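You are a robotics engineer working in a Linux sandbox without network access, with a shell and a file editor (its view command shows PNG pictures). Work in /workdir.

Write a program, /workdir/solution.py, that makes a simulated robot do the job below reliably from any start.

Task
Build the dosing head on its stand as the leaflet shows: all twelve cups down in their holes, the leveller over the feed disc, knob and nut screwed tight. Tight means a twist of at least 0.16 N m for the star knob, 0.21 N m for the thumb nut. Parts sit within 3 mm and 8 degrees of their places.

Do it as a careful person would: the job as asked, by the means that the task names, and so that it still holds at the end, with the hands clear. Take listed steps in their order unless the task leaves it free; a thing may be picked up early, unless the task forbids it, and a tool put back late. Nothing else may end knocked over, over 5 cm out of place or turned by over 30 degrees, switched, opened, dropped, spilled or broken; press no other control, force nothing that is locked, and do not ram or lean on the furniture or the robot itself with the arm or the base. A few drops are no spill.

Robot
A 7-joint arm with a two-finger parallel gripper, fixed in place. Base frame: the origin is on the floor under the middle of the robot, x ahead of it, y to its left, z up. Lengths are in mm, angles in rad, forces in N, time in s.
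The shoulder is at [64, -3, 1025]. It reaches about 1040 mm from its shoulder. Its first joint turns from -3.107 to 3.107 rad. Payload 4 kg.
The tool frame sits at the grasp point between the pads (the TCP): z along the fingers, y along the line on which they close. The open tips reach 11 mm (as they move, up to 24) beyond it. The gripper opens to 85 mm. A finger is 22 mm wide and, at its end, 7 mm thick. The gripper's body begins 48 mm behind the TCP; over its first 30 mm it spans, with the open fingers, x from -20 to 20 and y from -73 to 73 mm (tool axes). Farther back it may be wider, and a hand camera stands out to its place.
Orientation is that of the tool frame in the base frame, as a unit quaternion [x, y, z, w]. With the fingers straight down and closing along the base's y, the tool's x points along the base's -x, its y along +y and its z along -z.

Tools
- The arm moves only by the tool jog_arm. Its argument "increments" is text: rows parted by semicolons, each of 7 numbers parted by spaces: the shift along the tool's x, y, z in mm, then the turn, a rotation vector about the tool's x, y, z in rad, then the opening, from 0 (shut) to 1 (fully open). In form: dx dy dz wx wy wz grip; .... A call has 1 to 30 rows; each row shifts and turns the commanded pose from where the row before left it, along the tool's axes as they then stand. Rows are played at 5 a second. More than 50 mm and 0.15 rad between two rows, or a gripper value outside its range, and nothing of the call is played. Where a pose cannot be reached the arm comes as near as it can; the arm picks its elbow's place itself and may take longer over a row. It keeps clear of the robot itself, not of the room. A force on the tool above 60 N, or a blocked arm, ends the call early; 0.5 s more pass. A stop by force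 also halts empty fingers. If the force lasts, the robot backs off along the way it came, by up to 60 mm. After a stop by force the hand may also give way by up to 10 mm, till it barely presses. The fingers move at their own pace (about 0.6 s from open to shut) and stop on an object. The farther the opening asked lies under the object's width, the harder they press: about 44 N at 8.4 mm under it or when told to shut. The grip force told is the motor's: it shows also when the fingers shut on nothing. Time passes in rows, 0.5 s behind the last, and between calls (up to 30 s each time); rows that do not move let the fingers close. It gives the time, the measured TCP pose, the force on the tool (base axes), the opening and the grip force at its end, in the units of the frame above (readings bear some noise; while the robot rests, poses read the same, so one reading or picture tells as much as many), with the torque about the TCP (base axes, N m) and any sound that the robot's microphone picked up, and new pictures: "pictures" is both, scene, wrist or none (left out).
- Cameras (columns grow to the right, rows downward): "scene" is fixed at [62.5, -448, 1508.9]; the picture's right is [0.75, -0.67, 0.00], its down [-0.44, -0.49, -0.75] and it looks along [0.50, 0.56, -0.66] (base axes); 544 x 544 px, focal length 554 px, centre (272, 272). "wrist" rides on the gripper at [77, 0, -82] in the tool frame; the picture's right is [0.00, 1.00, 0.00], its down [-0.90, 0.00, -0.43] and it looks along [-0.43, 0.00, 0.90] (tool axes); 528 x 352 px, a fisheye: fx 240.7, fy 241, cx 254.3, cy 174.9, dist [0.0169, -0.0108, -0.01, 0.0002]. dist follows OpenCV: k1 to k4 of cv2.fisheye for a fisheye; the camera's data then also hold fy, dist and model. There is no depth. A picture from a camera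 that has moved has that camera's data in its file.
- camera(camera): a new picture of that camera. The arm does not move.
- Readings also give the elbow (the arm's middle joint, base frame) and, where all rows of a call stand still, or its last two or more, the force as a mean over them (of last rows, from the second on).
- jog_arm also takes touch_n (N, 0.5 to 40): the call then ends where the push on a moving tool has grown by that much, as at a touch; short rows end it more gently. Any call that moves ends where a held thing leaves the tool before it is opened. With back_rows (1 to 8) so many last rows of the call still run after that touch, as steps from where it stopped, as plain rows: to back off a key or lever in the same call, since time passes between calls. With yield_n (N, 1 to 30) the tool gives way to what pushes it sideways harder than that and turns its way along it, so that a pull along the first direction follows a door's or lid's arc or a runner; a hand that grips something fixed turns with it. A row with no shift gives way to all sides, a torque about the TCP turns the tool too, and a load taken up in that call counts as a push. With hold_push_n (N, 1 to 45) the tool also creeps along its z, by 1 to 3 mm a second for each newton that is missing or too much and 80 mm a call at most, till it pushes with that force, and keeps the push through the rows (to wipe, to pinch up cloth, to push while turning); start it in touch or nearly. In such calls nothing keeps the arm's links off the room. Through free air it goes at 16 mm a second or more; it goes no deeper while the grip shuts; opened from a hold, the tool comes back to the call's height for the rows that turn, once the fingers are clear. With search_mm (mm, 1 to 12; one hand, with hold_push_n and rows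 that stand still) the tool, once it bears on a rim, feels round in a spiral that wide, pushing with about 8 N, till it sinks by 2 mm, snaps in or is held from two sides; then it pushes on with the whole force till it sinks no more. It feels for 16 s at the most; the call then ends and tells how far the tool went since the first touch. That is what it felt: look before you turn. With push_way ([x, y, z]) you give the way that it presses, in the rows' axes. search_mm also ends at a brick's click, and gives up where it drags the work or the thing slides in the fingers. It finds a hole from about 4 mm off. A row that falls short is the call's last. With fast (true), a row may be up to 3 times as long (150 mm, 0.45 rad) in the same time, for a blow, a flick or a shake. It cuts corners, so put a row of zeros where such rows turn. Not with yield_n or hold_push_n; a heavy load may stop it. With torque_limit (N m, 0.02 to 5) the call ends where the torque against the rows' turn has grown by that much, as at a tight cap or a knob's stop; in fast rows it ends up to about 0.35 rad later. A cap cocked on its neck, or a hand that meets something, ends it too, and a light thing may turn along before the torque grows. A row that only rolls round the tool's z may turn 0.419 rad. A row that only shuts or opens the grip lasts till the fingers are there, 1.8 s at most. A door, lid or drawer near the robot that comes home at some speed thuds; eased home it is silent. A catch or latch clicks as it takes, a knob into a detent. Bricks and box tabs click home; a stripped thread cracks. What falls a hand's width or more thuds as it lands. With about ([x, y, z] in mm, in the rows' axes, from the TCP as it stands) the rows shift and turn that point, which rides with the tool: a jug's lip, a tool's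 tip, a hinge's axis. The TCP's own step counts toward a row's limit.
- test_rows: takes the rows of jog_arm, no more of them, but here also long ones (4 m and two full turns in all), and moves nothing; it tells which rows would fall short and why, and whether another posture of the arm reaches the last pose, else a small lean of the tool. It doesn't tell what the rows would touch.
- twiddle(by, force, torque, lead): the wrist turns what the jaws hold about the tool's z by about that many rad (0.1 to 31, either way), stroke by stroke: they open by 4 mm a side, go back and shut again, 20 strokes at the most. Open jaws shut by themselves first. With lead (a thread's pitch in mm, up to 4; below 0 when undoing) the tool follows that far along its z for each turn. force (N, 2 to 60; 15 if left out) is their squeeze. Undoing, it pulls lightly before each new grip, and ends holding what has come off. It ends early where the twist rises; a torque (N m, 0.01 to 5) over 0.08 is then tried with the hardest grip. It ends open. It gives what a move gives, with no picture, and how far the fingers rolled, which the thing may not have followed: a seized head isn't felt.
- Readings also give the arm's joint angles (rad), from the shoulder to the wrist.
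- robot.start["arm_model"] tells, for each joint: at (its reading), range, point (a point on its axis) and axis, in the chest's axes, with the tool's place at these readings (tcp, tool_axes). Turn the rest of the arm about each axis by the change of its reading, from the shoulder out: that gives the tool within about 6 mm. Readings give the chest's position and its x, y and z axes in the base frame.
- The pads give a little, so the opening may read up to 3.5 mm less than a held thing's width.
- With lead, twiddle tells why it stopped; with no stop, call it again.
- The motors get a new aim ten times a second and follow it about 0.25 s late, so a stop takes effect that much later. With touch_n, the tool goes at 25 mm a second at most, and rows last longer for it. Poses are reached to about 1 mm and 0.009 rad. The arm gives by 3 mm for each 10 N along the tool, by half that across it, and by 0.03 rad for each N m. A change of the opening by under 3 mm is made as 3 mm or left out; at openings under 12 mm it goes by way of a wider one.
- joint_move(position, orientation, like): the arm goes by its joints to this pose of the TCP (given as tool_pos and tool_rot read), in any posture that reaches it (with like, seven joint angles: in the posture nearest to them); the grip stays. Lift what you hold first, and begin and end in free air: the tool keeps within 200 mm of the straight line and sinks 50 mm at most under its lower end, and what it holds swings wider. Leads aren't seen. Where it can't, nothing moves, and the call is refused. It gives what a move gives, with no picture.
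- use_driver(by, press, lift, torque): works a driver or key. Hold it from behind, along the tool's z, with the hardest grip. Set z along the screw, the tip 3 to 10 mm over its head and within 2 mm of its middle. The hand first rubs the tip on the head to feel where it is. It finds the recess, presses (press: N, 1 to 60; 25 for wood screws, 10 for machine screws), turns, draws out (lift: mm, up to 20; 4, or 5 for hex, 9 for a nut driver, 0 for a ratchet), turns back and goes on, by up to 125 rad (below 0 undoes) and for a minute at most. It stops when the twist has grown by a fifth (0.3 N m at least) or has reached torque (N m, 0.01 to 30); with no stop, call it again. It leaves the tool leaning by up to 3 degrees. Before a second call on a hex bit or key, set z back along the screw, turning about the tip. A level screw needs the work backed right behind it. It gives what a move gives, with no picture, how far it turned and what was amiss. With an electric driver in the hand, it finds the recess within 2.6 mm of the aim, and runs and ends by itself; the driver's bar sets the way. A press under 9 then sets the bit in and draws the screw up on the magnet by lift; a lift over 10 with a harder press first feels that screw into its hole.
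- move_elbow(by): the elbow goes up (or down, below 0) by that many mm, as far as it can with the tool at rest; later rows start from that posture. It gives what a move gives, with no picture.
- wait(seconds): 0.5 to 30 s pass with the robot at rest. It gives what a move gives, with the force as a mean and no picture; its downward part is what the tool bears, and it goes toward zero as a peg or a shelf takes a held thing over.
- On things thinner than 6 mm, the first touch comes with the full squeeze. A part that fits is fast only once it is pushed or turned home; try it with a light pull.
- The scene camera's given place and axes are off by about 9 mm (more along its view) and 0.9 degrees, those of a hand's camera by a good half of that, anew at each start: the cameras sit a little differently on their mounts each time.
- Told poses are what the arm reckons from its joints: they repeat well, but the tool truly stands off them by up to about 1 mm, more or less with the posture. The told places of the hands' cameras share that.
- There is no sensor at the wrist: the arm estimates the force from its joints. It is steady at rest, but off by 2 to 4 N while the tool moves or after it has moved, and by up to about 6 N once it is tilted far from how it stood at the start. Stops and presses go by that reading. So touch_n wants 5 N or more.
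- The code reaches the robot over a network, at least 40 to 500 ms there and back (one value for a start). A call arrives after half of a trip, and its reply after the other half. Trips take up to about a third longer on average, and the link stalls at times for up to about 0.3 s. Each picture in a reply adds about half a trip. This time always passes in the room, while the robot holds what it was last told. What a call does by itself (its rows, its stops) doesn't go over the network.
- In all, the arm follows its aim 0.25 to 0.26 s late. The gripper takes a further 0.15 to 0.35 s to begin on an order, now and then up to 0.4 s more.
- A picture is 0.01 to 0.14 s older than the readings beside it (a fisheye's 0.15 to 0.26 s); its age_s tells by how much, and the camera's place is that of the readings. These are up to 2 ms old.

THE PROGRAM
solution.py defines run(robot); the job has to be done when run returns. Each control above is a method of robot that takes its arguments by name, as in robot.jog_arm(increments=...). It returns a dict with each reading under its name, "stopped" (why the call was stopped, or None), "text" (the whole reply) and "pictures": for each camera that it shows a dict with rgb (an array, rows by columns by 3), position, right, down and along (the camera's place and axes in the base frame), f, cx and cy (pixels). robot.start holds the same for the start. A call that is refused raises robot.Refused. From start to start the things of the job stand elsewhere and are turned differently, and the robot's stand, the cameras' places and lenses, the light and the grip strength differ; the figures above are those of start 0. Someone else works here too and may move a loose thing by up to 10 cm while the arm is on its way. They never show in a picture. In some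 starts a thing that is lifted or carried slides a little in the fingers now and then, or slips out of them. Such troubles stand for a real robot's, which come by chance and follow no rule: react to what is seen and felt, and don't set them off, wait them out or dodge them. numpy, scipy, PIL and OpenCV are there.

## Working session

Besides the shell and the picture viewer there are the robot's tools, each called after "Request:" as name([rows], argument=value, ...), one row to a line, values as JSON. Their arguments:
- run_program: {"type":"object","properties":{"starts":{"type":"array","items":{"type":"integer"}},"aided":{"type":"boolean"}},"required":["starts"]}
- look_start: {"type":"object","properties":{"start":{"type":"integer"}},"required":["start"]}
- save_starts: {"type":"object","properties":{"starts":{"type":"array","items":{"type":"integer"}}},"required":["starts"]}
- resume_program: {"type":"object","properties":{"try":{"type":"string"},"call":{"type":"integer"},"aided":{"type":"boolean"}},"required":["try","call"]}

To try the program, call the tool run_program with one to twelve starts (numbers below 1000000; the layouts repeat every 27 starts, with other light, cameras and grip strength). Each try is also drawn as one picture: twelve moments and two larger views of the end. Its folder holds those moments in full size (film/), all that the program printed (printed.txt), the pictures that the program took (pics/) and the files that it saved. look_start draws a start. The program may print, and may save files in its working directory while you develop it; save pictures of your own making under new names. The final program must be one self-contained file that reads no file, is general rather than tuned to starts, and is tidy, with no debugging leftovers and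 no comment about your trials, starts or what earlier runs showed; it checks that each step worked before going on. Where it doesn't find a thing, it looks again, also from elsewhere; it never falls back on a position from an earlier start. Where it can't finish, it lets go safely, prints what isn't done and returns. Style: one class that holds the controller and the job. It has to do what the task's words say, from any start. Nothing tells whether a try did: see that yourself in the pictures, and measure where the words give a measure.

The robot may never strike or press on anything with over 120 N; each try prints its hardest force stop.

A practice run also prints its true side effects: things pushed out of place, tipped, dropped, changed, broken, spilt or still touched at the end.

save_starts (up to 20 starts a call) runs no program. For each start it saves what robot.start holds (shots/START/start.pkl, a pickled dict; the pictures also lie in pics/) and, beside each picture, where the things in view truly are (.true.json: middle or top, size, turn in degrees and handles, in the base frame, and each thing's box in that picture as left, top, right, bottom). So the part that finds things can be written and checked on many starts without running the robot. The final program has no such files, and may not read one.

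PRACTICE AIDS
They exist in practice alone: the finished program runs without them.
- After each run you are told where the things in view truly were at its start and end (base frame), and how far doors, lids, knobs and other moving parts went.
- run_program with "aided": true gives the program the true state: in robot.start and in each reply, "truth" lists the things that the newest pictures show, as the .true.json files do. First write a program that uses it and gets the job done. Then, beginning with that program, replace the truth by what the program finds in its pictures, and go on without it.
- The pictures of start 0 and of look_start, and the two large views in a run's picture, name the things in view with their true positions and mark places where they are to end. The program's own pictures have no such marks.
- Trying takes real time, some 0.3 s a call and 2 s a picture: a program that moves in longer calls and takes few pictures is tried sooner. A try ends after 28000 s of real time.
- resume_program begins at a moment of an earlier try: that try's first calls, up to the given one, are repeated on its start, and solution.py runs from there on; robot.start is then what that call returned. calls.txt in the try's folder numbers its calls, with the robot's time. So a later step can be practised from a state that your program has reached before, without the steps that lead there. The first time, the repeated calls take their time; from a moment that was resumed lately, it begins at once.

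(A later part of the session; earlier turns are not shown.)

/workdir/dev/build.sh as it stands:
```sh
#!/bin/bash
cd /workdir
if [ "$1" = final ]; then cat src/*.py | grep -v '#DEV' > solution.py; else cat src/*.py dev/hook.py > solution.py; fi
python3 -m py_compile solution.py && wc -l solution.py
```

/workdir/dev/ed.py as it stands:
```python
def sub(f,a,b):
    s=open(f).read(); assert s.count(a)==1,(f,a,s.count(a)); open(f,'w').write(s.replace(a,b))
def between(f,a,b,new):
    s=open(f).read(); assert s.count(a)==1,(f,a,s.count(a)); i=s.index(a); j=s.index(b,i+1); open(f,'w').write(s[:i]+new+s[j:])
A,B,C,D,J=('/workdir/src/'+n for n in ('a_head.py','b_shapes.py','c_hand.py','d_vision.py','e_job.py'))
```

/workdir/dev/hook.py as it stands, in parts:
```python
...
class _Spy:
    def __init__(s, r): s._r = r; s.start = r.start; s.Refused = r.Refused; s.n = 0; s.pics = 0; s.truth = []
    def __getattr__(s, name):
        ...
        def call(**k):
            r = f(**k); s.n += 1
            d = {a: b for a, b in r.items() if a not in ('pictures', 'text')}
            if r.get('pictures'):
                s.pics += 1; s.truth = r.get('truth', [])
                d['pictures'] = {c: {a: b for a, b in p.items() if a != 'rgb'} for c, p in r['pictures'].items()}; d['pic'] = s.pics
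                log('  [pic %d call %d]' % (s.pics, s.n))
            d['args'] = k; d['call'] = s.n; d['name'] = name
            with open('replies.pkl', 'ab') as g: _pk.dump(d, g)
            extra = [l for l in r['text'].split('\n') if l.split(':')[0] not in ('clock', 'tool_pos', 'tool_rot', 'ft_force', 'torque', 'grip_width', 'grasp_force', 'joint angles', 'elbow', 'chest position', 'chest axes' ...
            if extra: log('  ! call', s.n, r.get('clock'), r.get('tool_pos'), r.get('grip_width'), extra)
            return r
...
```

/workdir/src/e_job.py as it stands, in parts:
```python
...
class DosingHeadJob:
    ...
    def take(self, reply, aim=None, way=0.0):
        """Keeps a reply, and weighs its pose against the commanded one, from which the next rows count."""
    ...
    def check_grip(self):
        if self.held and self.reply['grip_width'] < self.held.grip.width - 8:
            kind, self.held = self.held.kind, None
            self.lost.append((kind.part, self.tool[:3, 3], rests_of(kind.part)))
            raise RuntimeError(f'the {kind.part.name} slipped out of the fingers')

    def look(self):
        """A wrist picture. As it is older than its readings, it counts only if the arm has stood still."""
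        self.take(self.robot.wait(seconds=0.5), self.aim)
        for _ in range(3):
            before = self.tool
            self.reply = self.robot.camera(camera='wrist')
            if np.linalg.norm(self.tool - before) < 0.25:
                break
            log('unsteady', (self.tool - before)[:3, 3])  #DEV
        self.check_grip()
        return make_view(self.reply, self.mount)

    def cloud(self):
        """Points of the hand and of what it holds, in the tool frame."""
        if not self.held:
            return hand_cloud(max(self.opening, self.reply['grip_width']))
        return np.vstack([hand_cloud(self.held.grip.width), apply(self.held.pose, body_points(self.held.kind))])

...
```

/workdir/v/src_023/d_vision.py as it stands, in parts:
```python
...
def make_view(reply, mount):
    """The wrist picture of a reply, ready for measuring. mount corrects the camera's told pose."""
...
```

Request:
run_program(starts=[24,9,13,14], aided=true)

```text
start 24: the program crashed; ended at 10 s after 4 calls; force stops 0; side effects: none; picture: runs/023_start24/film.png
truly, at the start (base frame, mm): thrust bush middle [417.0, 581.0, 748.0], turned 112.0 degrees; cup disc middle [496.0, 459.0, 753.0], turned 116.0 degrees; wide cup middle [373.0, 664.0, 754.0], turned 17.0 degrees; wide cup middle [274.0, 417.0, 754.0], turned 108.0 degrees; wide cup middle [465.0, 297.0, 754.0], turned 145.0 degrees; wide cup middle [327.0, 353.0, 754.0], turned 20.0 degrees; wide cup middle [166.0, 598.0, 754.0], turned 112.0 degrees; wide cup middle [226.0, 469.0, 754.0], turned 161.0 degrees; dose spacer middle [378.0, 263.0, 746.0], turned -101.0 degrees; feed disc middle [761.0, 178.0, 752.0], turned -136.0 degrees; narrow cup middle [862.0, 3.0, 763.0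], turned 173.0 degrees; narrow cup middle [499.0, 118.0, 763.0], turned 152.0 degrees; narrow cup middle [788.0, 14.0, 763.0], turned -19.0 degrees; narrow cup middle [704.0, -46.0, 763.0], turned 64.0 degrees; narrow cup middle [535.0, 264.0, 763.0], turned -179.0 degrees; narrow cup middle [632.0, 119.0, 763.0], turned -81.0 degrees
truly, at the end (base frame, mm): thrust bush middle [417.0, 581.0, 748.0], turned 112.0 degrees; cup disc middle [496.0, 459.0, 753.0], turned 116.0 degrees; wide cup middle [373.0, 664.0, 754.0], turned 17.0 degrees; wide cup middle [274.0, 417.0, 754.0], turned 108.0 degrees; wide cup middle [465.0, 297.0, 754.0], turned 145.0 degrees; wide cup middle [327.0, 353.0, 754.0], turned 20.0 degrees; wide cup middle [166.0, 598.0, 754.0], turned 112.0 degrees; wide cup middle [226.0, 469.0, 754.0], turned 161.0 degrees; dose spacer middle [378.0, 263.0, 746.0], turned -101.0 degrees; feed disc middle [761.0, 178.0, 752.0], turned -136.0 degrees; narrow cup middle [862.0, 3.0, 763.0], turned 173.0 degrees; narrow cup middle [499.0, 118.0, 763.0], turned 152.0 degrees; narrow cup middle [788.0, 14.0, 763.0], turned -19.0 degrees; narrow cup middle [704.0, -46.0, 763.0], turned 64.0 degrees; narrow cup middle [535.0, 264.0, 763.0], turned -179.0 degrees; narrow cup middle [632.0, 119.0, 763.0], turned -81.0 degrees
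Traceback (most recent call last):
  File "solution.py", line 1599, in run
    t = _tm.process_time(); job = _Job(_Spy(robot)); job.work(); _pk.dump(_snap(job), open('state.pkl', 'wb')); log('END cpu', round(_tm.process_time() - t), 'left', len(job.steps))
                                                     ~~~~~~~~^^
  File "solution.py", line 1541, in work
    going = self.persist(self.survey, 2)
  File "solution.py", line 1528, in persist
    action()
    ~~~~~~^^
  File "solution.py", line 1595, in survey
    super().survey(); s._keep('survey')
    ~~~~~~~~~~~~~~^^
  File "solution.py", line 1065, in survey
    views += self.sweep(shift)
             ~~~~~~~~~~^^^^^^^
  File "solution.py", line 1057, in sweep
    return [self.look_from(tool) for tool in tools if self.headroom(relief, tool, self.cloud()).min() > 10]
            ~~~~~~~~~~~~~~^^^^^^
  File "solution.py", line 1048, in look_from
    return self.look()
           ~~~~~~~~~^^
  File "solution.py", line 855, in look
    if np.linalg.norm(self.tool - before) < 0.25:
                      ^^^^^^^^^
  File "solution.py", line 785, in tool
    return tool_pose(self.reply)
  File "solution.py", line 422, in tool_pose
    return frame(reply['tool_pos'], Rotation.from_quat(reply['tool_rot']).as_rotvec())
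                 ~~~~~^^^^^^^^^^^^
KeyError: 'tool_pos'

start 9: the program crashed; ended at 11 s after 4 calls; force stops 0; side effects: none; picture: runs/023_start9/film.png
truly, at the start (base frame, mm): thrust bush middle [651.0, 524.0, 748.0], turned -131.0 degrees; cup disc middle [693.0, 353.0, 753.0], turned -88.0 degrees; wide cup middle [507.0, 219.0, 754.0], turned 114.0 degrees; wide cup middle [552.0, 448.0, 754.0], turned 48.0 degrees; wide cup middle [422.0, 223.0, 754.0], turned -1.0 degrees; wide cup middle [431.0, 395.0, 754.0], turned -143.0 degrees; wide cup middle [435.0, 307.0, 754.0], turned -113.0 degrees; wide cup middle [527.0, 530.0, 754.0], turned 17.0 degrees; dose spacer middle [578.0, 384.0, 746.0], turned -70.0 degrees; feed disc middle [669.0, -78.0, 752.0], turned -104.0 degrees; narrow cup middle [462.0, -70.0, 763.0], turned -94.0 degrees; narrow cup middle [398.0, -172.0, 763.0], turned 70.0 degrees; narrow cup middle [522.0, -68.0, 763.0], turned -158.0 degrees; narrow cup middle [895.0, -166.0, 763.0], turned 39.0 degrees; narrow cup middle [509.0, 150.0, 763.0], turned -132.0 degrees; narrow cup middle [545.0, -275.0, 763.0], turned -69.0 degrees
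truly, at the end (base frame, mm): thrust bush middle [651.0, 524.0, 748.0], turned -131.0 degrees; cup disc middle [693.0, 353.0, 753.0], turned -88.0 degrees; wide cup middle [507.0, 219.0, 754.0], turned 114.0 degrees; wide cup middle [552.0, 448.0, 754.0], turned 48.0 degrees; wide cup middle [422.0, 223.0, 754.0], turned -1.0 degrees; wide cup middle [431.0, 395.0, 754.0], turned -143.0 degrees; wide cup middle [435.0, 307.0, 754.0], turned -113.0 degrees; wide cup middle [527.0, 530.0, 754.0], turned 17.0 degrees; dose spacer middle [578.0, 384.0, 746.0], turned -70.0 degrees; feed disc middle [669.0, -78.0, 752.0], turned -104.0 degrees; narrow cup middle [462.0, -70.0, 763.0], turned -94.0 degrees; narrow cup middle [398.0, -172.0, 763.0], turned 70.0 degrees; narrow cup middle [522.0, -68.0, 763.0], turned -158.0 degrees; narrow cup middle [895.0, -166.0, 763.0], turned 39.0 degrees; narrow cup middle [509.0, 150.0, 763.0], turned -132.0 degrees; narrow cup middle [545.0, -275.0, 763.0], turned -69.0 degrees
Traceback (most recent call last):
  File "solution.py", line 1599, in run
    t = _tm.process_time(); job = _Job(_Spy(robot)); job.work(); _pk.dump(_snap(job), open('state.pkl', 'wb')); log('END cpu', round(_tm.process_time() - t), 'left', len(job.steps))
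                                                     ~~~~~~~~^^
  File "solution.py", line 1541, in work
    going = self.persist(self.survey, 2)
  File "solution.py", line 1528, in persist
    action()
    ~~~~~~^^
  File "solution.py", line 1595, in survey
    super().survey(); s._keep('survey')
    ~~~~~~~~~~~~~~^^
  File "solution.py", line 1065, in survey
    views += self.sweep(shift)
             ~~~~~~~~~~^^^^^^^
  File "solution.py", line 1057, in sweep
    return [self.look_from(tool) for tool in tools if self.headroom(relief, tool, self.cloud()).min() > 10]
            ~~~~~~~~~~~~~~^^^^^^
  File "solution.py", line 1048, in look_from
    return self.look()
           ~~~~~~~~~^^
  File "solution.py", line 855, in look
    if np.linalg.norm(self.tool - before) < 0.25:
                      ^^^^^^^^^
  File "solution.py", line 785, in tool
    return tool_pose(self.reply)
  File "solution.py", line 422, in tool_pose
    return frame(reply['tool_pos'], Rotation.from_quat(reply['tool_rot']).as_rotvec())
                 ~~~~~^^^^^^^^^^^^
KeyError: 'tool_pos'

start 13: the program crashed; ended at 13 s after 4 calls; force stops 0; side effects: none; picture: runs/023_start13/film.png
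truly, at the start (base frame, mm): thrust bush middle [454.0, 421.0, 748.0], turned 141.0 degrees; cup disc middle [673.0, 354.0, 753.0], turned -82.0 degrees; wide cup middle [443.0, 134.0, 754.0], turned -90.0 degrees; wide cup middle [529.0, 451.0, 754.0], turned -90.0 degrees; wide cup middle [629.0, 588.0, 754.0], turned 160.0 degrees; wide cup middle [782.0, 158.0, 754.0], turned 178.0 degrees; wide cup middle [548.0, 328.0, 754.0], turned -86.0 degrees; wide cup middle [731.0, 496.0, 754.0], turned -101.0 degrees; dose spacer middle [454.0, 212.0, 746.0], turned 60.0 degrees; feed disc middle [652.0, -78.0, 752.0], turned 173.0 degrees; narrow cup middle [680.0, -210.0, 763.0], turned -64.0 degrees; narrow cup middle [440.0, -203.0, 763.0], turned 159.0 degrees; narrow cup middle [521.0, -179.0, 763.0], turned 165.0 degrees; narrow cup middle [492.0, -73.0, 763.0], turned 104.0 degrees; narrow cup middle [698.0, -306.0, 763.0], turned -112.0 degrees; narrow cup middle [521.0, 39.0, 763.0], turned -124.0 degrees
truly, at the end (base frame, mm): thrust bush middle [454.0, 421.0, 748.0], turned 141.0 degrees; cup disc middle [673.0, 354.0, 753.0], turned -82.0 degrees; wide cup middle [443.0, 134.0, 754.0], turned -90.0 degrees; wide cup middle [529.0, 451.0, 754.0], turned -90.0 degrees; wide cup middle [629.0, 588.0, 754.0], turned 160.0 degrees; wide cup middle [782.0, 158.0, 754.0], turned 178.0 degrees; wide cup middle [548.0, 328.0, 754.0], turned -86.0 degrees; wide cup middle [731.0, 496.0, 754.0], turned -101.0 degrees; dose spacer middle [454.0, 212.0, 746.0], turned 60.0 degrees; feed disc middle [652.0, -78.0, 752.0], turned 173.0 degrees; narrow cup middle [680.0, -210.0, 763.0], turned -64.0 degrees; narrow cup middle [440.0, -203.0, 763.0], turned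 159.0 degrees; narrow cup middle [521.0, -179.0, 763.0], turned 165.0 degrees; narrow cup middle [492.0, -73.0, 763.0], turned 104.0 degrees; narrow cup middle [698.0, -306.0, 763.0], turned -112.0 degrees; narrow cup middle [521.0, 39.0, 763.0], turned -124.0 degrees
Traceback (most recent call last):
  File "solution.py", line 1599, in run
    t = _tm.process_time(); job = _Job(_Spy(robot)); job.work(); _pk.dump(_snap(job), open('state.pkl', 'wb')); log('END cpu', round(_tm.process_time() - t), 'left', len(job.steps))
                                                     ~~~~~~~~^^
  File "solution.py", line 1541, in work
    going = self.persist(self.survey, 2)
  File "solution.py", line 1528, in persist
    action()
    ~~~~~~^^
  File "solution.py", line 1595, in survey
    super().survey(); s._keep('survey')
    ~~~~~~~~~~~~~~^^
  File "solution.py", line 1065, in survey
    views += self.sweep(shift)
             ~~~~~~~~~~^^^^^^^
  File "solution.py", line 1057, in sweep
    return [self.look_from(tool) for tool in tools if self.headroom(relief, tool, self.cloud()).min() > 10]
            ~~~~~~~~~~~~~~^^^^^^
  File "solution.py", line 1048, in look_from
    return self.look()
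           ~~~~~~~~~^^
  File "solution.py", line 855, in look
    if np.linalg.norm(self.tool - before) < 0.25:
                      ^^^^^^^^^
  File "solution.py", line 785, in tool
    return tool_pose(self.reply)
  File "solution.py", line 422, in tool_pose
    return frame(reply['tool_pos'], Rotation.from_quat(reply['tool_rot']).as_rotvec())
                 ~~~~~^^^^^^^^^^^^
KeyError: 'tool_pos'

start 14: the program crashed; ended at 12 s after 4 calls; force stops 0; side effects: none; picture: runs/023_start14/film.png
truly, at the start (base frame, mm): thrust bush middle [679.0, 249.0, 748.0], turned -46.0 degrees; cup disc middle [694.0, 475.0, 753.0], turned -71.0 degrees; wide cup middle [457.0, 103.0, 754.0], turned -43.0 degrees; wide cup middle [553.0, 193.0, 754.0], turned -72.0 degrees; wide cup middle [472.0, 561.0, 754.0], turned -130.0 degrees; wide cup middle [572.0, 311.0, 754.0], turned -138.0 degrees; wide cup middle [494.0, 430.0, 754.0], turned -56.0 degrees; wide cup middle [484.0, 206.0, 754.0], turned 158.0 degrees; dose spacer middle [445.0, 280.0, 746.0], turned 162.0 degrees; feed disc middle [707.0, -155.0, 752.0], turned -10.0 degrees; narrow cup middle [430.0, -214.0, 763.0], turned -95.0 degrees; narrow cup middle [559.0, 75.0, 763.0], turned -153.0 degrees; narrow cup middle [506.0, -384.0, 763.0], turned -81.0 degrees; narrow cup middle [457.0, -43.0, 763.0], turned 73.0 degrees; narrow cup middle [539.0, -232.0, 763.0], turned -23.0 degrees; narrow cup middle [445.0, -297.0, 763.0], turned -180.0 degrees
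truly, at the end (base frame, mm): thrust bush middle [679.0, 249.0, 748.0], turned -46.0 degrees; cup disc middle [694.0, 475.0, 753.0], turned -71.0 degrees; wide cup middle [457.0, 103.0, 754.0], turned -43.0 degrees; wide cup middle [553.0, 193.0, 754.0], turned -72.0 degrees; wide cup middle [472.0, 561.0, 754.0], turned -130.0 degrees; wide cup middle [572.0, 311.0, 754.0], turned -138.0 degrees; wide cup middle [494.0, 430.0, 754.0], turned -56.0 degrees; wide cup middle [484.0, 206.0, 754.0], turned 158.0 degrees; dose spacer middle [445.0, 280.0, 746.0], turned 162.0 degrees; feed disc middle [707.0, -155.0, 752.0], turned -10.0 degrees; narrow cup middle [430.0, -214.0, 763.0], turned -95.0 degrees; narrow cup middle [559.0, 75.0, 763.0], turned -153.0 degrees; narrow cup middle [506.0, -384.0, 763.0], turned -81.0 degrees; narrow cup middle [457.0, -43.0, 763.0], turned 73.0 degrees; narrow cup middle [539.0, -232.0, 763.0], turned -23.0 degrees; narrow cup middle [445.0, -297.0, 763.0], turned -180.0 degrees
Traceback (most recent call last):
  File "solution.py", line 1599, in run
    t = _tm.process_time(); job = _Job(_Spy(robot)); job.work(); _pk.dump(_snap(job), open('state.pkl', 'wb')); log('END cpu', round(_tm.process_time() - t), 'left', len(job.steps))
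                                                     ~~~~~~~~^^
  File "solution.py", line 1541, in work
    going = self.persist(self.survey, 2)
  File "solution.py", line 1528, in persist
    action()
    ~~~~~~^^
  File "solution.py", line 1595, in survey
    super().survey(); s._keep('survey')
    ~~~~~~~~~~~~~~^^
  File "solution.py", line 1065, in survey
    views += self.sweep(shift)
             ~~~~~~~~~~^^^^^^^
  File "solution.py", line 1057, in sweep
    return [self.look_from(tool) for tool in tools if self.headroom(relief, tool, self.cloud()).min() > 10]
            ~~~~~~~~~~~~~~^^^^^^
  File "solution.py", line 1048, in look_from
    return self.look()
           ~~~~~~~~~^^
  File "solution.py", line 855, in look
    if np.linalg.norm(self.tool - before) < 0.25:
                      ^^^^^^^^^
  File "solution.py", line 785, in tool
    return tool_pose(self.reply)
  File "solution.py", line 422, in tool_pose
    return frame(reply['tool_pos'], Rotation.from_quat(reply['tool_rot']).as_rotvec())
                 ~~~~~^^^^^^^^^^^^
KeyError: 'tool_pos'
```

```bash
cd /workdir; cat > /tmp/e.py <<'EOF'
exec(open('/workdir/dev/ed.py').read())
between(J,"    def look(self):","    def cloud(self):",'''    def look(self):
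        """A wrist picture. As it is older than its readings, the arm first comes to rest."""
        self.take(self.robot.wait(seconds=0.5), self.aim)
        self.check_grip()
        return make_view({**self.reply, 'pictures': self.robot.camera(camera='wrist')['pictures']}, self.mount)

''')
sub('/workdir/dev/hook.py',"            d = {a: b for a, b in r.items() if a not in ('pictures', 'text')}\n","            d = {**getattr(s, 'last', {}), **{a: b for a, b in r.items() if a not in ('pictures', 'text')}}; s.last = {a: b for a, b in d.items() if a != 'truth'}\n")
sub('/workdir/dev/hook.py',"s.pics = 0; s.truth = []","s.pics = 0; s.truth = []; s.last = {}")
sub('/workdir/dev/hook.py',"            if extra: log","            if extra and name not in ('camera', 'wait'): log")
EOF
python3 /tmp/e.py; dev/build.sh;  rm -rf v/src_023 v/src_024; cp -r src v/src_024
```

```text
1593 solution.py
```

Request:
run_program(starts=[24], aided=true)

```text
start 24: the program ran to its end; ended at 1538 s after 654 calls; force stops 0; side effects: none; picture: runs/024_start24/film.png
truly, at the start (base frame, mm): thrust bush middle [417.0, 581.0, 748.0], turned 112.0 degrees; cup disc middle [496.0, 459.0, 753.0], turned 116.0 degrees; wide cup middle [373.0, 664.0, 754.0], turned 17.0 degrees; wide cup middle [274.0, 417.0, 754.0], turned 108.0 degrees; wide cup middle [465.0, 297.0, 754.0], turned 145.0 degrees; wide cup middle [327.0, 353.0, 754.0], turned 20.0 degrees; wide cup middle [166.0, 598.0, 754.0], turned 112.0 degrees; wide cup middle [226.0, 469.0, 754.0], turned 161.0 degrees; dose spacer middle [378.0, 263.0, 746.0], turned -101.0 degrees; feed disc middle [761.0, 178.0, 752.0], turned -136.0 degrees; narrow cup middle [862.0, 3.0, 763.0], turned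 173.0 degrees; narrow cup middle [499.0, 118.0, 763.0], turned 152.0 degrees; narrow cup middle [788.0, 14.0, 763.0], turned -19.0 degrees; narrow cup middle [704.0, -46.0, 763.0], turned 64.0 degrees; narrow cup middle [535.0, 264.0, 763.0], turned -179.0 degrees; narrow cup middle [632.0, 119.0, 763.0], turned -81.0 degrees
truly, at the end (base frame, mm): cup disc middle [605.0, 336.0, 787.0], turned 75.0 degrees; wide cup middle [618.0, 286.0, 773.0], turned 98.0 degrees; wide cup middle [567.0, 300.0, 773.0], turned 54.0 degrees; feed disc middle [605.0, 336.0, 824.0], turned -106.0 degrees; narrow cup middle [655.0, 322.0, 799.0], turned 144.0 degrees; narrow cup middle [592.0, 386.0, 799.0], turned -153.0 degrees; narrow cup middle [617.0, 285.0, 799.0], turned 61.0 degrees; narrow cup middle [555.0, 350.0, 799.0], turned 131.0 degrees; narrow cup middle [642.0, 372.0, 799.0], turned 150.0 degrees; narrow cup middle [567.0, 300.0, 799.0], turned -53.0 degrees; post sleeve middle [674.0, 267.0, 811.0], turned -146.0 degrees; leaf leveller middle [654.0, 286.0, 835.0], turned -45.0 degrees; star knob middle [605.0, 336.0, 848.0], turned 104.0 degrees; thumb nut middle [673.0, 267.0, 854.0], turned 73.0 degrees
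Setback: the wide cup slipped out of the fingers.
Setback: the narrow cup slipped out of the fingers.
The dosing head is built.
```

```bash
cd /workdir && cat dev/sum.sh && dev/sum.sh runs/024_start24 | head -60; wc -l src/*.py
```

```text
#!/bin/bash
# short summary of unusual events in runs
for d in "$@"; do echo "== $d"; grep -E '^(mount|SETB|forget|search|probe|END|  !)|MOVED' $d/log.txt | grep -v 'first touch' | cut -c1-170; done
== runs/024_start24
mount 42 [-3.63  3.99  2.77] [604.93 335.11]
  ! call 105 181.0 [488.2, 443.7, 843.9] 0.0 ['stopped in row 7: the held thing left the tool; the commanded pose is now the measured one']
SETBACK the wide cup slipped out of the fingers
forget wide cup [188. 567.]
  ! call 354 606.7 [717.4, 182.6, 935.5] 0.0 ['heard: thud', 'stopped in row 5: the held thing left the tool; the commanded pose is now the measured one']
SETBACK the narrow cup slipped out of the fingers
hold [0.38] 0.57 [ 0.03 -0.01  3.07] 0.85 [-3.33  0.13  4.13] [ 0.15 -0.  ]  -0.03 MOVED
END cpu 130 left 0
   64 src/a_head.py
  266 src/b_shapes.py
   84 src/c_hand.py
  337 src/d_vision.py
  797 src/e_job.py
 1548 total
```

```bash
cd /workdir && cat src/e_job.py
```

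```text
# ---------------------------------------------------------------- the controller and the job

class DosingHeadJob:
    """Finds the parts with the wrist camera and fits them one by one. A setback raises RuntimeError."""

    MAP_REACH = 1200        # the height maps have a cell for each mm this far round the shoulder
    TRAVEL_HEIGHT = 136     # over the bench, clear of the stand
    CARRY_HEIGHTS = (64, 82, 102, TRAVEL_HEIGHT)    # the first is clear of any loose part
    TWIST = 0.45            # N m, for knob and nut
    THREAD_PITCH = 1.25
    SET_DOWN_DROP = 3.0     # how far over the bench a part may be let go
    LEANS = sorted(np.arange(-7, 12) / 10, key=abs)

    def __init__(self, robot):
        self.robot = robot
        self.reply = robot.start
        self.aim, self.doubt = tool_pose(robot.start), 1.0
        self.opening = FULL_OPENING
        joints = np.array(robot.start['arm_model']['point'])
        self.shoulder = np.array(robot.start['chest position']) + (joints[0, 0], joints[0, 1], joints[1, 2])
        self.mount = np.eye(4)
        self.stand = self.leaflet = self.work_area = None
        self.loose, self.built = [], []
        self.held = None
        self.lost = []          # (part, where it was last, the kinds as which it may have come to rest)
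        self.sightings, self.axes = [], []
        self.steps, self.faults = list(STEPS), []

    # ------------------------------------------------------------ moving

    @property
    def tool(self):
        return tool_pose(self.reply)

    def take(self, reply, aim=None, way=0.0):
        """Keeps a reply, and weighs its pose against the commanded one, from which the next rows count."""
        self.reply = reply
        if aim is None or reply['stopped']:
            self.aim, self.doubt = self.tool, 1.0
            return
        doubt = self.doubt + 0.02 + (0.003 * way) ** 2
        off = np.linalg.inv(aim) @ self.tool
        gain = doubt / (doubt + 0.15) if np.linalg.norm(off[:3, 3]) < 3 else 1.0
        self.aim = aim @ frame(gain * off[:3, 3], gain * Rotation.from_matrix(off[:3, :3]).as_rotvec())
        self.doubt = doubt * (1 - gain)

    def follow(self, path, still=0, pictures='none', **options):
        """Takes the tool through these poses in straight lines. Returns False if it was stopped."""
        poses = [self.aim]
        for goal in path:
            start = poses[-1]
            step = np.linalg.inv(start) @ goal
            shift, turn = step[:3, 3], Rotation.from_matrix(step[:3, :3]).as_rotvec()
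            count = int(max(np.linalg.norm(shift) / 45, np.linalg.norm(turn) / 0.135)) + 1
            poses += [start @ frame(shift * i / count, turn * i / count) for i in range(1, count + 1)]
        poses += [poses[-1]] * still
        for first in range(0, len(poses) - 1, 30):
            part = poses[first:first + 31]
            steps = [np.linalg.inv(a) @ b for a, b in zip(part, part[1:])]
            rows = [[*s[:3, 3], *Rotation.from_matrix(s[:3, :3]).as_rotvec(), self.opening / FULL_OPENING] for s in steps]
            text = '; '.join(' '.join(f'{value:.5f}' for value in row) for row in rows)
            last = first + 31 >= len(poses)
            reply = self.robot.jog_arm(increments=text, pictures=pictures if last else 'none', **options)
            self.take(reply, part[-1], sum(np.linalg.norm(s[:3, 3]) for s in steps))
            self.check_grip()
            if reply['stopped']:
                return False
        return True

    def move(self, path, **options):
        """A move that has to arrive."""
        for rest, allowed in ((path, 3), (path[-1:], 8)):
            if not self.follow(rest, **options):
                break
            if np.linalg.norm(self.tool[:3, 3] - path[-1][:3, 3]) < allowed:
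                return
        raise RuntimeError(f'the arm did not arrive ({self.reply["stopped"]})')

    def lower(self, goal, touch=7):
        """Goes down to the goal or to a touch. Returns how far above the goal the tool stays."""
        for _ in range(2):
            before = self.tool[2, 3]
            if self.follow([goal], touch_n=touch) or before - self.tool[2, 3] < 2 or self.tool[2, 3] - goal[2, 3] < 2.5:
                break
        return self.tool[2, 3] - goal[2, 3]

    def set_opening(self, opening, **options):
        self.opening = float(np.clip(opening, 0, FULL_OPENING))
        self.follow([], still=3, **options)

    def check_grip(self):
        if self.held and self.reply['grip_width'] < self.held.grip.width - 8:
            kind, self.held = self.held.kind, None
            self.lost.append((kind.part, self.tool[:3, 3], rests_of(kind.part)))
            raise RuntimeError(f'the {kind.part.name} slipped out of the fingers')

    def look(self):
        """A wrist picture. As it is older than its readings, the arm first comes to rest."""
        self.take(self.robot.wait(seconds=0.5), self.aim)
        self.check_grip()
        return make_view({**self.reply, 'pictures': self.robot.camera(camera='wrist')['pictures']}, self.mount)

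    def cloud(self):
        """Points of the hand and of what it holds, in the tool frame."""
        if not self.held:
            return hand_cloud(max(self.opening, self.reply['grip_width']))
        return np.vstack([hand_cloud(self.held.grip.width), apply(self.held.pose, body_points(self.held.kind))])

    @staticmethod
    def aloft(tools, cloud, height=TRAVEL_HEIGHT):
        """Tool poses raised until the whole cloud is that high over the bench."""
        tools = np.array(tools)
        lowest = (tools[..., 2, :3] @ cloud.T).min(-1) + tools[..., 2, 3]
        tools[..., 2, 3] += np.maximum(0, BENCH + height - lowest)
        return tools

    def rise(self, goal):
        if goal[2, 3] > self.aim[2, 3] + 3:
            self.move([goal])

    def route(self, ends, inward, easing):
        """Poses from one end to the other. Midway the wrist is drawn inward and the lean is eased."""
        wrists, tilts = wrist_of(ends) - self.shoulder, np.array([tilt_of(end) for end in ends])
        headings = np.array([heading_of(frame(turn=-tilt) @ end) for tilt, end in zip(tilts, ends)])
        untwisted = np.arctan2(wrists[:, 1], wrists[:, 0]) + (self.reply['joint angles'][6], 0.0)
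        headings = untwisted + wrap(headings - untwisted)
        turning = np.hypot(headings[1] - headings[0], np.linalg.norm(tilts[1] - tilts[0]))
        count = int(max(np.linalg.norm(wrists[1] - wrists[0]) / 38, turning / 0.11)) + 1
        nearest = min(380, *np.linalg.norm(wrists[:, :2], axis=1))
        path = []
        for share in np.arange(count + 1) / count:
            blend, middle = np.array([1 - share, share]), np.sin(np.pi * share)
            wrist = blend @ wrists
            radius = np.linalg.norm(wrist[:2])
            wrist[:2] *= max(nearest, radius - inward * middle) / radius
            tool = frame(turn=blend @ tilts * (1 - easing * middle)) @ attitude(blend @ headings, 0)
            path.append(shifted(tool, self.shoulder + wrist + HAND_LENGTH * tool[:3, 2]))
        return path

    def travel(self, goal):
        """Rises, and goes to the goal or to the pose over it. A part is carried over the bench and not needlessly high."""
        cloud, relief = self.cloud(), self.relief(12)
        routes = []
        for height, inward, easing in grid(self.CARRY_HEIGHTS[0 if self.held else -1:], (0, 50, 110, 190), (0, 0.6)):
            path = self.aloft(self.route(self.aloft([self.aim, goal], cloud, height), inward, easing), cloud, height)
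            room = self.headroom(relief, path[1:], cloud).min()
            cost = 100 * max(0, 12 - room) + strain(self.shoulder, path).mean() + height / 100 + inward / 100 + easing
            if self.held:
                cost += max(0, -min(self.depth_in_area(tool[:3, 3]) for tool in path)) / 10
            routes.append((cost, room, path))
        cost, room, path = min(routes, key=lambda item: item[0])
        if self.held: log('route', round(cost, 1), round(room), (path[0] - self.aim)[2, 3].round(), len(path))  #DEV
        if room < 0:
            raise RuntimeError('there is no clear way for the hand')
        self.rise(path[0])
        self.move(path[1:])

    def unwind(self):
        """Takes the arm, by its joints, into the posture with the elbow up and the wrist untwisted."""
        self.rise(self.aloft(self.aim, self.cloud()))
        for radius, height, turn in grid((420, 500), (360, 440), (0, 0.4, -0.4)):
            bearing = self.bearing(self.tool[:3, 3]) + turn
            position = self.shoulder * (1, 1, 0) + radius * unit(bearing) + UP * (BENCH + height)
            orientation = Rotation.from_matrix(attitude(bearing, 0)[:3, :3]).as_quat()
            try:
                self.take(self.robot.joint_move(position=position.tolist(), orientation=orientation.tolist(),
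                                                like=[bearing, 0.3, 0.0, 1.4, 0.0, 1.4, 0.0]))
            except self.robot.Refused as refusal:
                log('refused', refusal)  #DEV
                continue
            log('unwound', self.reply['tool_pos'], self.reply['joint angles'])  #DEV
            if abs(self.reply['joint angles'][2]) < 0.8:
                return
        raise RuntimeError('the arm could not be brought into its working posture')

    # ------------------------------------------------------------ the map of the bench

    def relief(self, margin, but=None):
        """A height map of all that is known to stand on the bench, each thing widened by the margin."""
        heights = np.full((2 * self.MAP_REACH,) * 2, BENCH, np.float32)
        corner = self.shoulder[:2] - self.MAP_REACH

        def slab(pose, x0, x1, half_width, top):
            corners = [(x0 - margin, half_width + margin, 0), (x1 + margin, half_width + margin, 0)]
            corners = np.array(corners + [(x, -y, 0) for x, y, _ in corners[::-1]])
            cv2.fillConvexPoly(heights, np.round(apply(pose, corners)[:, :2] - corner).astype(np.int32), BENCH + top)

        if self.stand:
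            slab(self.stand.pose, PLATE[1][0], *PLATE[0], 14)
        things = [t for t in [self.stand] + self.built + self.loose if t and t is not but]
        columns = [column for thing in things for column in columns_of(thing)]
        if but:
            columns += [c for c, own in zip(columns_of(but), but.kind.bulk) if own[3] < but.kind.height]
        for x, y, inner, outer, top in sorted(columns, key=lambda column: column[4]):
            centre = tuple(int(round(c)) for c in (x, y) - corner)
            radius, band = ((inner + outer) / 2, int(outer - inner + 2 * margin)) if inner else (outer + margin, -1)
            cv2.circle(heights, centre, int(round(radius)), float(top), band)
        if self.leaflet is not None:
            for share in np.arange(0.03, 1.0, 0.03):
                slab(self.leaflet, (share - 0.03) * LEAFLET_DEPTH, LEAFLET_DEPTH + 60, LEAFLET_WIDTH / 2 + 8,
                     share * LEAFLET_HEIGHT)
        return heights

    def headroom(self, relief, tools, cloud):
        """For each tool pose, how far each point of the cloud is above the relief."""
        points = cloud @ np.swapaxes(tools[..., :3, :3], -1, -2) + tools[..., None, :3, 3]
        cells = np.clip(points[..., :2] - self.shoulder[:2] + self.MAP_REACH + 0.5, 0, len(relief) - 1).astype(int)
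        return points[..., 2] - relief[cells[..., 1], cells[..., 0]]

    def depth_in_area(self, point):
        """How far a point lies within the part of the bench on which the things were laid out."""
        return cv2.pointPolygonTest(self.work_area, (point[0], point[1]), True)

    def bench_only(self, view):
        """The view less the stand, what is built on it, and the leaflet."""
        bodies = [apply(self.stand.pose, np.array([(x, y, 10.0) for x, y in PLATE]))]
        for thing in [self.stand] + self.built:
            bodies += [np.vstack([circle(outer, z, (x, y, 0))[:, :3] for z in (thing.pose[2, 3], top)])
                       for x, y, _, outer, top in columns_of(thing)]
        if self.leaflet is not None:
            for up, along in grid(range(8), range(12)):
                share, y = (grid((up, up + 1), (along, along + 1)) / (8, 12)).T
                bodies.append(apply(self.leaflet, np.stack(
                    [share * LEAFLET_DEPTH, (y - 0.5) * LEAFLET_WIDTH, share * LEAFLET_HEIGHT], 1)))
        return without(view, bodies)

    def update_map(self, views, middle, reach, cell=1.5):
        """Brings the list of loose things up to date within reach of a point."""
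        views = [self.bench_only(view) for view in views]
        wanted = [(kind, sum(step.kind is kind for step in self.steps)) for kind, _ in COUNTS]
        seen = detect(views, [w for w in wanted if w[1]], middle[:2] - reach, middle[:2] + reach, BENCH, cell)
        log('seen', [(t.kind.name, t.pose[:2, 3].round(1).tolist(), round(t.score, 2)) for t in seen])  #DEV
        for thing in [thing for thing in self.loose if thing.kind is thing.kind.part and on_bench(thing)]:
            same = [s for s in seen if s.kind is thing.kind and gap(s.pose, thing.pose) < 10]
            showing = [view for view in views if shows(view, thing)]
            if same:
                seen = [s for s in seen if s is not same[0]]
                if showing or gap(thing.pose, frame(middle)) < 10:
                    thing.pose, thing.score = same[0].pose, max(thing.score, same[0].score)
            elif showing and abs(thing.pose[:2, 3] - middle[:2]).max() < reach:
                if max(locate(view, thing.kind, thing.pose)[1] for view in showing) < 0.45:
                    self.forget(thing)
        self.loose += [s for s in seen if not any(overlap(s, thing) for thing in self.loose)]

    def learn_mount(self, views, things):
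        """Refines the camera's mounting by what these views show of these things."""
        self.sightings += sight(views, things)
        if len(self.sightings) > 20:
            self.mount = refine_mount(self.sightings)
            for view in views:
                remount(view, self.mount)

    def forget(self, thing, rests=()):
        log('forget', thing.kind.name, thing.pose[:2, 3].round())  #DEV
        self.loose = [other for other in self.loose if other is not thing]
        self.lost.append((thing.kind.part, centre_of(thing), rests))

    def recognise(self, views, rests, middle, reach):
        """Adds to the map the unknown thing within reach of a point that best suits one of these kinds."""
        known = [apply(thing.pose, 1.1 * body_points(thing.kind)) for thing in self.loose]
        views = [without(self.bench_only(view), known) for view in views]
        part, low, high = rests[0].part, middle[:2] - reach, middle[:2] + reach
        blots = strays(views, part, low, high)
        places = [middle] + [blot for blot in blots if self.depth_in_area(blot) > -50][:6]
        places += [blot for blot in blots if self.depth_in_area(blot) <= -50][:5]
        places += [apply(pose, middle_of(part)) for _, pose in candidates(views, part, low, high, BENCH, 3, 2.0)]
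< truncated lines 268-532 >
        return True

    def measure_grasp(self, thing, grip):
        """The pose in the tool frame of a thing just gripped. It is midway between the pads."""
        view, kind = make_view(self.reply, self.mount), thing.kind
        to_tool = np.linalg.inv(view.tool)

        def centred(pose):
            return shifted(pose, -view.tool[:3, 1] * apply(to_tool @ pose, np.array([grip.x, 0, grip.tips]))[1])

        pose = centred(thing.pose)
        if grip.askew:
            pose = pose @ upright((grip.x, 0, 0), wrap(heading_of(view.tool) - yaw_of(pose), np.pi))
            tries = grid(np.arange(-25, 25.1) - grip.x, np.arange(-0.4, 0.41, 0.04))
            pose = best_of([view], kind, [pose @ upright((x, 0, 0), turn) for x, turn in tries])
        pose = fit([view], kind, pose, upright_spread(kind, 0.6))
        log('grasp', *[apply(to_tool @ p, np.array([grip.x, 0, grip.tips])) for p in (thing.pose, pose)], support([view], kind, pose), self.reply['grip_width'])  #DEV
        return to_tool @ (pose if grip.askew else centred(pose))

    def check_hold(self, view):
        """Measures the held part afresh, as it may slide in the fingers. Returns whether it has moved much."""
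        kind, pose = self.held.kind, view.tool @ self.held.pose
        slides = np.arange(-14, 4.1, 0.5)
        scores = support([view], kind, [shifted(pose, UP * slide) for slide in slides]) - 0.01 * abs(slides)
        slid = fit([view], kind, shifted(pose, UP * slides[scores.argmax()]), [0.1, 0.1, 0.7, 0, 0, 0.01 * bool(kind.period)])
        pivot = view.tool @ frame((0, 0, fingertip(self.held.grip.width) - 6))
        tilted = [pivot @ frame(turn=(0, tilt, 0)) @ np.linalg.inv(pivot) @ pose for tilt in np.arange(-0.3, 0.31, 0.06)]
        shifts = grid(np.arange(-4, 4.1), np.arange(-12, 3.1)) @ [unit(heading_of(view.tool)), UP]
        moved = best_of([view], kind, [shifted(start, shift) for start in tilted for shift in shifts])
        moved = fit([view], kind, moved, [1, 1, 1, 0.03, 0.03, 0.03 * bool(kind.period)])
        plain, free = support([view], kind, slid)[0], support([view], kind, moved)[0]
        dislodged = free > plain + 0.25 and abs(apply(moved - slid, body_points(kind))).max() > 2.5
        log('hold', support([view], kind, pose).round(2), round(plain, 2), (slid - pose)[:3, 3], round(free, 2), (moved - pose)[:3, 3], moved[:2, 2], truth_of(self, kind, slid), round(heading_of(view.tool), 2), 'MOVED' * int(dislodged))  #DEV
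        self.held.pose = np.linalg.inv(view.tool) @ (moved if dislodged else slid)
        return dislodged or abs(slid - pose)[2, 3] > 4

    def tool_for(self, pose, above=0.0):
        """The tool pose that has the held part at this pose, or that far above it."""
        return shifted(pose, UP * above) @ np.linalg.inv(self.held.pose)

    def let_go(self):
        width, self.held = self.reply['grip_width'], None
        self.set_opening(width + 9)

    def set_down(self, rest=None, trusted=True):
        """Puts the held part on a free spot of the bench: as it was taken, or tipped into the kind rest.

        Unless it stands upright and is trusted to, it is looked at afresh before it is taken again.
        """
        kind = self.held.kind
        thing = make_thing(kind, self.tool @ self.held.pose)
        thing.pose, above = self.plan_release(self.parking(thing, rest or kind), self.SET_DOWN_DROP)
        self.travel(self.tool_for(thing.pose))
        if self.check_hold(self.look()):
            self.travel(self.tool_for(thing.pose))
        if self.lower(self.tool_for(thing.pose, above - 1), touch=6) > 7:
            raise RuntimeError(f'the {kind.name} met something above the bench')
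        self.let_go()
        if kind is kind.part and not rest and trusted:
            self.loose.append(thing)
        else:
            self.lost.append((kind.part, centre_of(thing), rests_of(kind.part)))

    def shift(self, thing, rest=None):
        """Takes a thing and sets it down in easy reach. Returns False if there is no way to hold it for that."""
        goals = self.parking(thing, rest or thing.kind)
        plan = goals and self.plan_grasp(thing, goals, self.SET_DOWN_DROP)
        if plan and self.pick(thing, plan):
            self.set_down(rest)
        return bool(plan)

    def acquire(self, step):
        """Gets the step's part into the hand, held so that it can be fitted.

        A fallen part is first stood up, an awkward one is set down nearer, and a crowded one is given room.
        """
        for _ in range(14):
            thing = self.find(step.kind)
            if thing.kind is not step.kind:
                if self.shift(thing, thing.kind.righted):
                    continue
            elif on_bench(thing):
                plan = self.plan_grasp(thing, self.homes(step), step.drop, [0.0] if step.plumb else self.LEANS)
                if plan and self.pick(thing, plan):
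                    return
                if plan:
                    continue
            near = sorted(self.loose, key=lambda other: gap(other.pose, thing.pose) - other.kind.radius * (other is not thing) / 2)
            if not any(self.shift(other) for other in near if gap(other.pose, thing.pose) - other.kind.radius < 90):
                self.forget(thing, rests_of(step.kind))
                raise RuntimeError(f'the {thing.kind.name} cannot be gripped where it is')
        raise RuntimeError(f'the {step.kind.name} could not be taken')

    # ------------------------------------------------------------ fitting

    def measure_disc(self, view, kind):
        """Fits a disc on the spindle, with the cups that it carries, to a picture. This also tells the spindle's axis."""
        disc, model = self.latest(kind), top_of(kind)
        cups = [t for t in self.built if t.kind is (WIDE_CUP if kind is CUP_DISC else NARROW_CUP)]
        for cup in cups:
            centre = (np.linalg.inv(disc.pose) @ cup.pose)[:3, 3]
            free = np.linalg.norm(model.edges[:, :2] - centre[:2], axis=1) > cup.kind.radius + 1
            model.edges = np.vstack([model.edges[free], top_of(cup.kind).edges + (*centre, 0, 0, 0)])
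        if self.held:
            view = without(view, [apply(view.tool @ self.held.pose, 1.05 * body_points(self.held.kind))])
        pose = fit([view], model, disc.pose, [1, 1, 0, 0, 0, 0.03], (4, 2.5, 1.5, 1.5))
        log('disc', pose[:2, 3], np.degrees(yaw_of(pose)).round(1), support([view], model, pose))  #DEV
        if support([view], model, pose)[0] > 0.45:
            for thing in cups:
                thing.pose = pose @ np.linalg.inv(disc.pose) @ thing.pose
            disc.pose = pose
            self.axes.append(pose[:2, 3])
            self.stand.pose[:2, 3] = np.mean(self.axes, axis=0)

    def line_up(self, step):
        """Carries the held part to just over its place. Returns its pose when home, and how far above that to let go."""
        ahead = step.entry - step.foot
        for _ in range(3):
            home, above = self.plan_release(self.homes(step), step.drop)
            self.travel(self.tool_for(home))
            self.lower(self.tool_for(home, ahead + 12))
            view = self.look()
            if not self.check_hold(view):
                break
            if step.plumb:
                raise RuntimeError(f'the {step.kind.name} has shifted in the fingers')
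        if step.place not in ('spindle', 'post'):
            self.measure_disc(view, step.place)
            home = upright(min(self.homes(step), key=lambda hole: gap(hole, home))[:3, 3], yaw_of(home))
        for height in (6, 3.5):
            self.move([self.tool_for(home, ahead + height)])
        log('entry', (self.tool @ self.held.pose - home)[:3, 3])  #DEV
        return home, above

    def height_over(self, pose):
        return (self.tool @ self.held.pose - pose)[2, 3]

    def feel_in(self, step, home, above):
        """Gets a part that bears on a rim to go in, by small shifts and turns. Returns the pose at which it did."""
        stuck = self.tool[2, 3]
        if lean_of(self.tool) < 0.06 and step.kind.radius < 70 and step.place in ('spindle', 'post'):
            self.follow([], still=3, hold_push_n=9, search_mm=4)
            shift = (self.tool @ self.held.pose - home)[:3, 3] * (1, 1, 0)
            log('search', shift, self.height_over(home), self.reply['stopped'])  #DEV
            if self.tool[2, 3] < stuck - 3:
                return shifted(home, shift * min(1, 1.5 / np.linalg.norm(shift)))
        self.move([shifted(self.aim, UP * 3)])
        self.check_hold(self.look())
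        height = self.height_over(home)
        turns = [(0, 0, turn) for turn in (0.03, -0.03, 0.06, -0.06) if step.kind in (CUP_DISC, FEED_DISC, LEVELLER)]
        rings = ((1.1, 6), (2.2, 10), (3.3, 14)) if step.place in ('spindle', 'post') else ((1.3, 6),)
        shifts = [radius * unit(angle) for radius, count in rings for angle in np.arange(count) * TURN / count]
        for x, y, turn in [(0, 0, 0)] + turns + shifts:
            trial = upright(home[:3, 3] + (x, y, 0), yaw_of(home) + turn)
            self.move([shifted(self.aim, UP * (self.tool_for(trial, height) - self.aim)[2, 3]), self.tool_for(trial, height)])
            self.follow([self.tool_for(trial, max(height - 9, above))], touch_n=7)
            if self.height_over(home) < max(height - 6.5, self.deep_enough(step, above)):
                log('probe', round(x, 1), round(y, 1), turn)  #DEV
                return trial
        raise RuntimeError(f'the {step.kind.name} does not go in')

    @staticmethod
    def deep_enough(step, above):
        """The height over its home under which a part has gone in as far as it can be brought."""
        return max(above + 3, step.inside)

    def insert(self, step):
        """Carries the held part to its place and lowers it in. Returns its pose when home."""
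        home, above = self.line_up(step)
        pose = home
        for _ in range(4):
            self.lower(self.tool_for(pose, above))
            if self.deep_enough(step, above) < self.height_over(home) < step.entry - step.foot - 4:
                self.lower(self.tool_for(pose, above), touch=13)
            log('lowered', round(self.height_over(home), 1), round(above, 1))  #DEV
            if self.height_over(home) < self.deep_enough(step, above):
                return home
            pose = self.feel_in(step, pose, above)
        raise RuntimeError(f'the {step.kind.name} does not go home')

    def tighten(self):
        """Screws the held part down until the twist rises, and once more to be sure. Returns whether it did."""
        self.held, stops = None, 0
        for _ in range(10):
            self.take(self.robot.twiddle(by=25, force=15, torque=self.TWIST, lead=self.THREAD_PITCH))
            self.opening = min(self.reply['grip_width'], FULL_OPENING)
            stops = stops + 1 if 'twist' in (self.reply['stopped'] or '') else 0
            log('twiddle', self.reply['tool_pos'], self.reply.get('fingers rolled'), self.reply['stopped'])  #DEV
            if stops == 2 or 'nothing' in (self.reply['stopped'] or ''):
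                break
        return stops == 2

    def standing_proud(self, view, thing):
        """How far a fitted part is above its place, going by its top face; None if it does not show."""
        kind = thing.kind
        moves = grid((-1, 0, 1), (-1, 0, 1), np.arange(-3, 30.1), np.arange(0, kind.period, 0.1) if kind is KNOB else [0])
        poses = [shifted(thing.pose @ upright((0, 0, 0), move[3]), move[:3]) for move in moves]
        scores = support([view], top_of(kind), poses) - 0.03 * abs(moves[:, :2]).sum(1)
        best, seated = scores.argmax(), scores[moves[:, 2] < 2.5].max()
        log('proud', moves[best], scores[best].round(2), seated.round(2), truth_of(self, kind, thing.pose))  #DEV
        if scores[best] < 0.3:
            return None
        return 0.0 if seated > scores[best] - 0.08 else moves[best, 2]

    def install(self, step):
        """Fits the step's part and sees that it is home."""
        self.acquire(step)
        thing, grip = make_thing(step.kind, self.insert(step)), self.held.grip
        tight = self.tighten() if step.kind in (KNOB, NUT) else self.let_go()
        tips = self.aim[2, 3] - fingertip(grip.width) * np.cos(lean_of(self.aim))
        self.move([shifted(self.aim, UP * max(thing.pose[2, 3] + step.kind.height + 22 - tips, 10))])
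        view = self.look()
        proud = self.standing_proud(view, thing)
        if proud is None:
            self.opening = FULL_OPENING
            proud = self.standing_proud(self.look_from(self.vantage(thing.pose[:3, 3] * (1, 1, 0) + UP * BENCH)), thing)
        if proud is None:
            self.lost.append((step.kind, thing.pose[:3, 3], rests_of(step.kind)))
            raise RuntimeError(f'the {step.kind.name} is not in its place')
        if step.kind in (KNOB, NUT) and (proud or not tight):
            self.faults.append(f'tightening the {step.kind.name}')
        elif proud:
            self.loose.append(make_thing(step.kind, shifted(thing.pose, UP * proud)))
            raise RuntimeError(f'the {step.kind.name} stands {proud:.0f} mm proud')
        self.built.append(thing)
        self.steps.pop(0)
        if step.kind in (CUP_DISC, FEED_DISC):
            self.measure_disc(view, step.kind)
        if step.kind is SLEEVE:
            log('sleeve', thing.pose[:2, 3], locate(view, top_of(SLEEVE), thing.pose)[0][:2, 3])  #DEV
            thing.pose = locate(view, top_of(SLEEVE), thing.pose)[0]

    def persist(self, action, tries):
        """Does an action, and after a setback does it again, beginning with empty fingers."""
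        for _ in range(tries):
            try:
                if self.held:
                    self.set_down(trusted=False)
                action()
                return True
            except (RuntimeError, self.robot.Refused) as setback:
                print(f'Setback: {setback}.')
                log('SETBACK', setback)  #DEV
        return False

    def stand_clear(self):
        """Goes up and back from the work."""
        bearing = self.bearing(self.tool[:3, 3])
        self.travel(self.eye_at(self.shoulder * (1, 1, 0) + 450 * unit(bearing) + UP * (BENCH + 350), bearing, 0.0))

    def work(self):
        going = self.persist(self.survey, 2)
        while going and self.steps:
            log('STEP', self.steps[0].kind.name, self.reply['clock'])  #DEV
            going = self.persist(lambda: self.install(self.steps[0]), 7)
        if not self.persist(self.stand_clear, 2) and self.held:
            self.lower(shifted(self.aim, -UP * 300))
            self.let_go()
            self.persist(self.stand_clear, 1)
        undone = self.faults + [step.kind.name for step in self.steps]
        print(f'Not done: {", ".join(undone)}.' if undone else 'The dosing head is built.')


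def run(robot):
    DosingHeadJob(robot).work()
```

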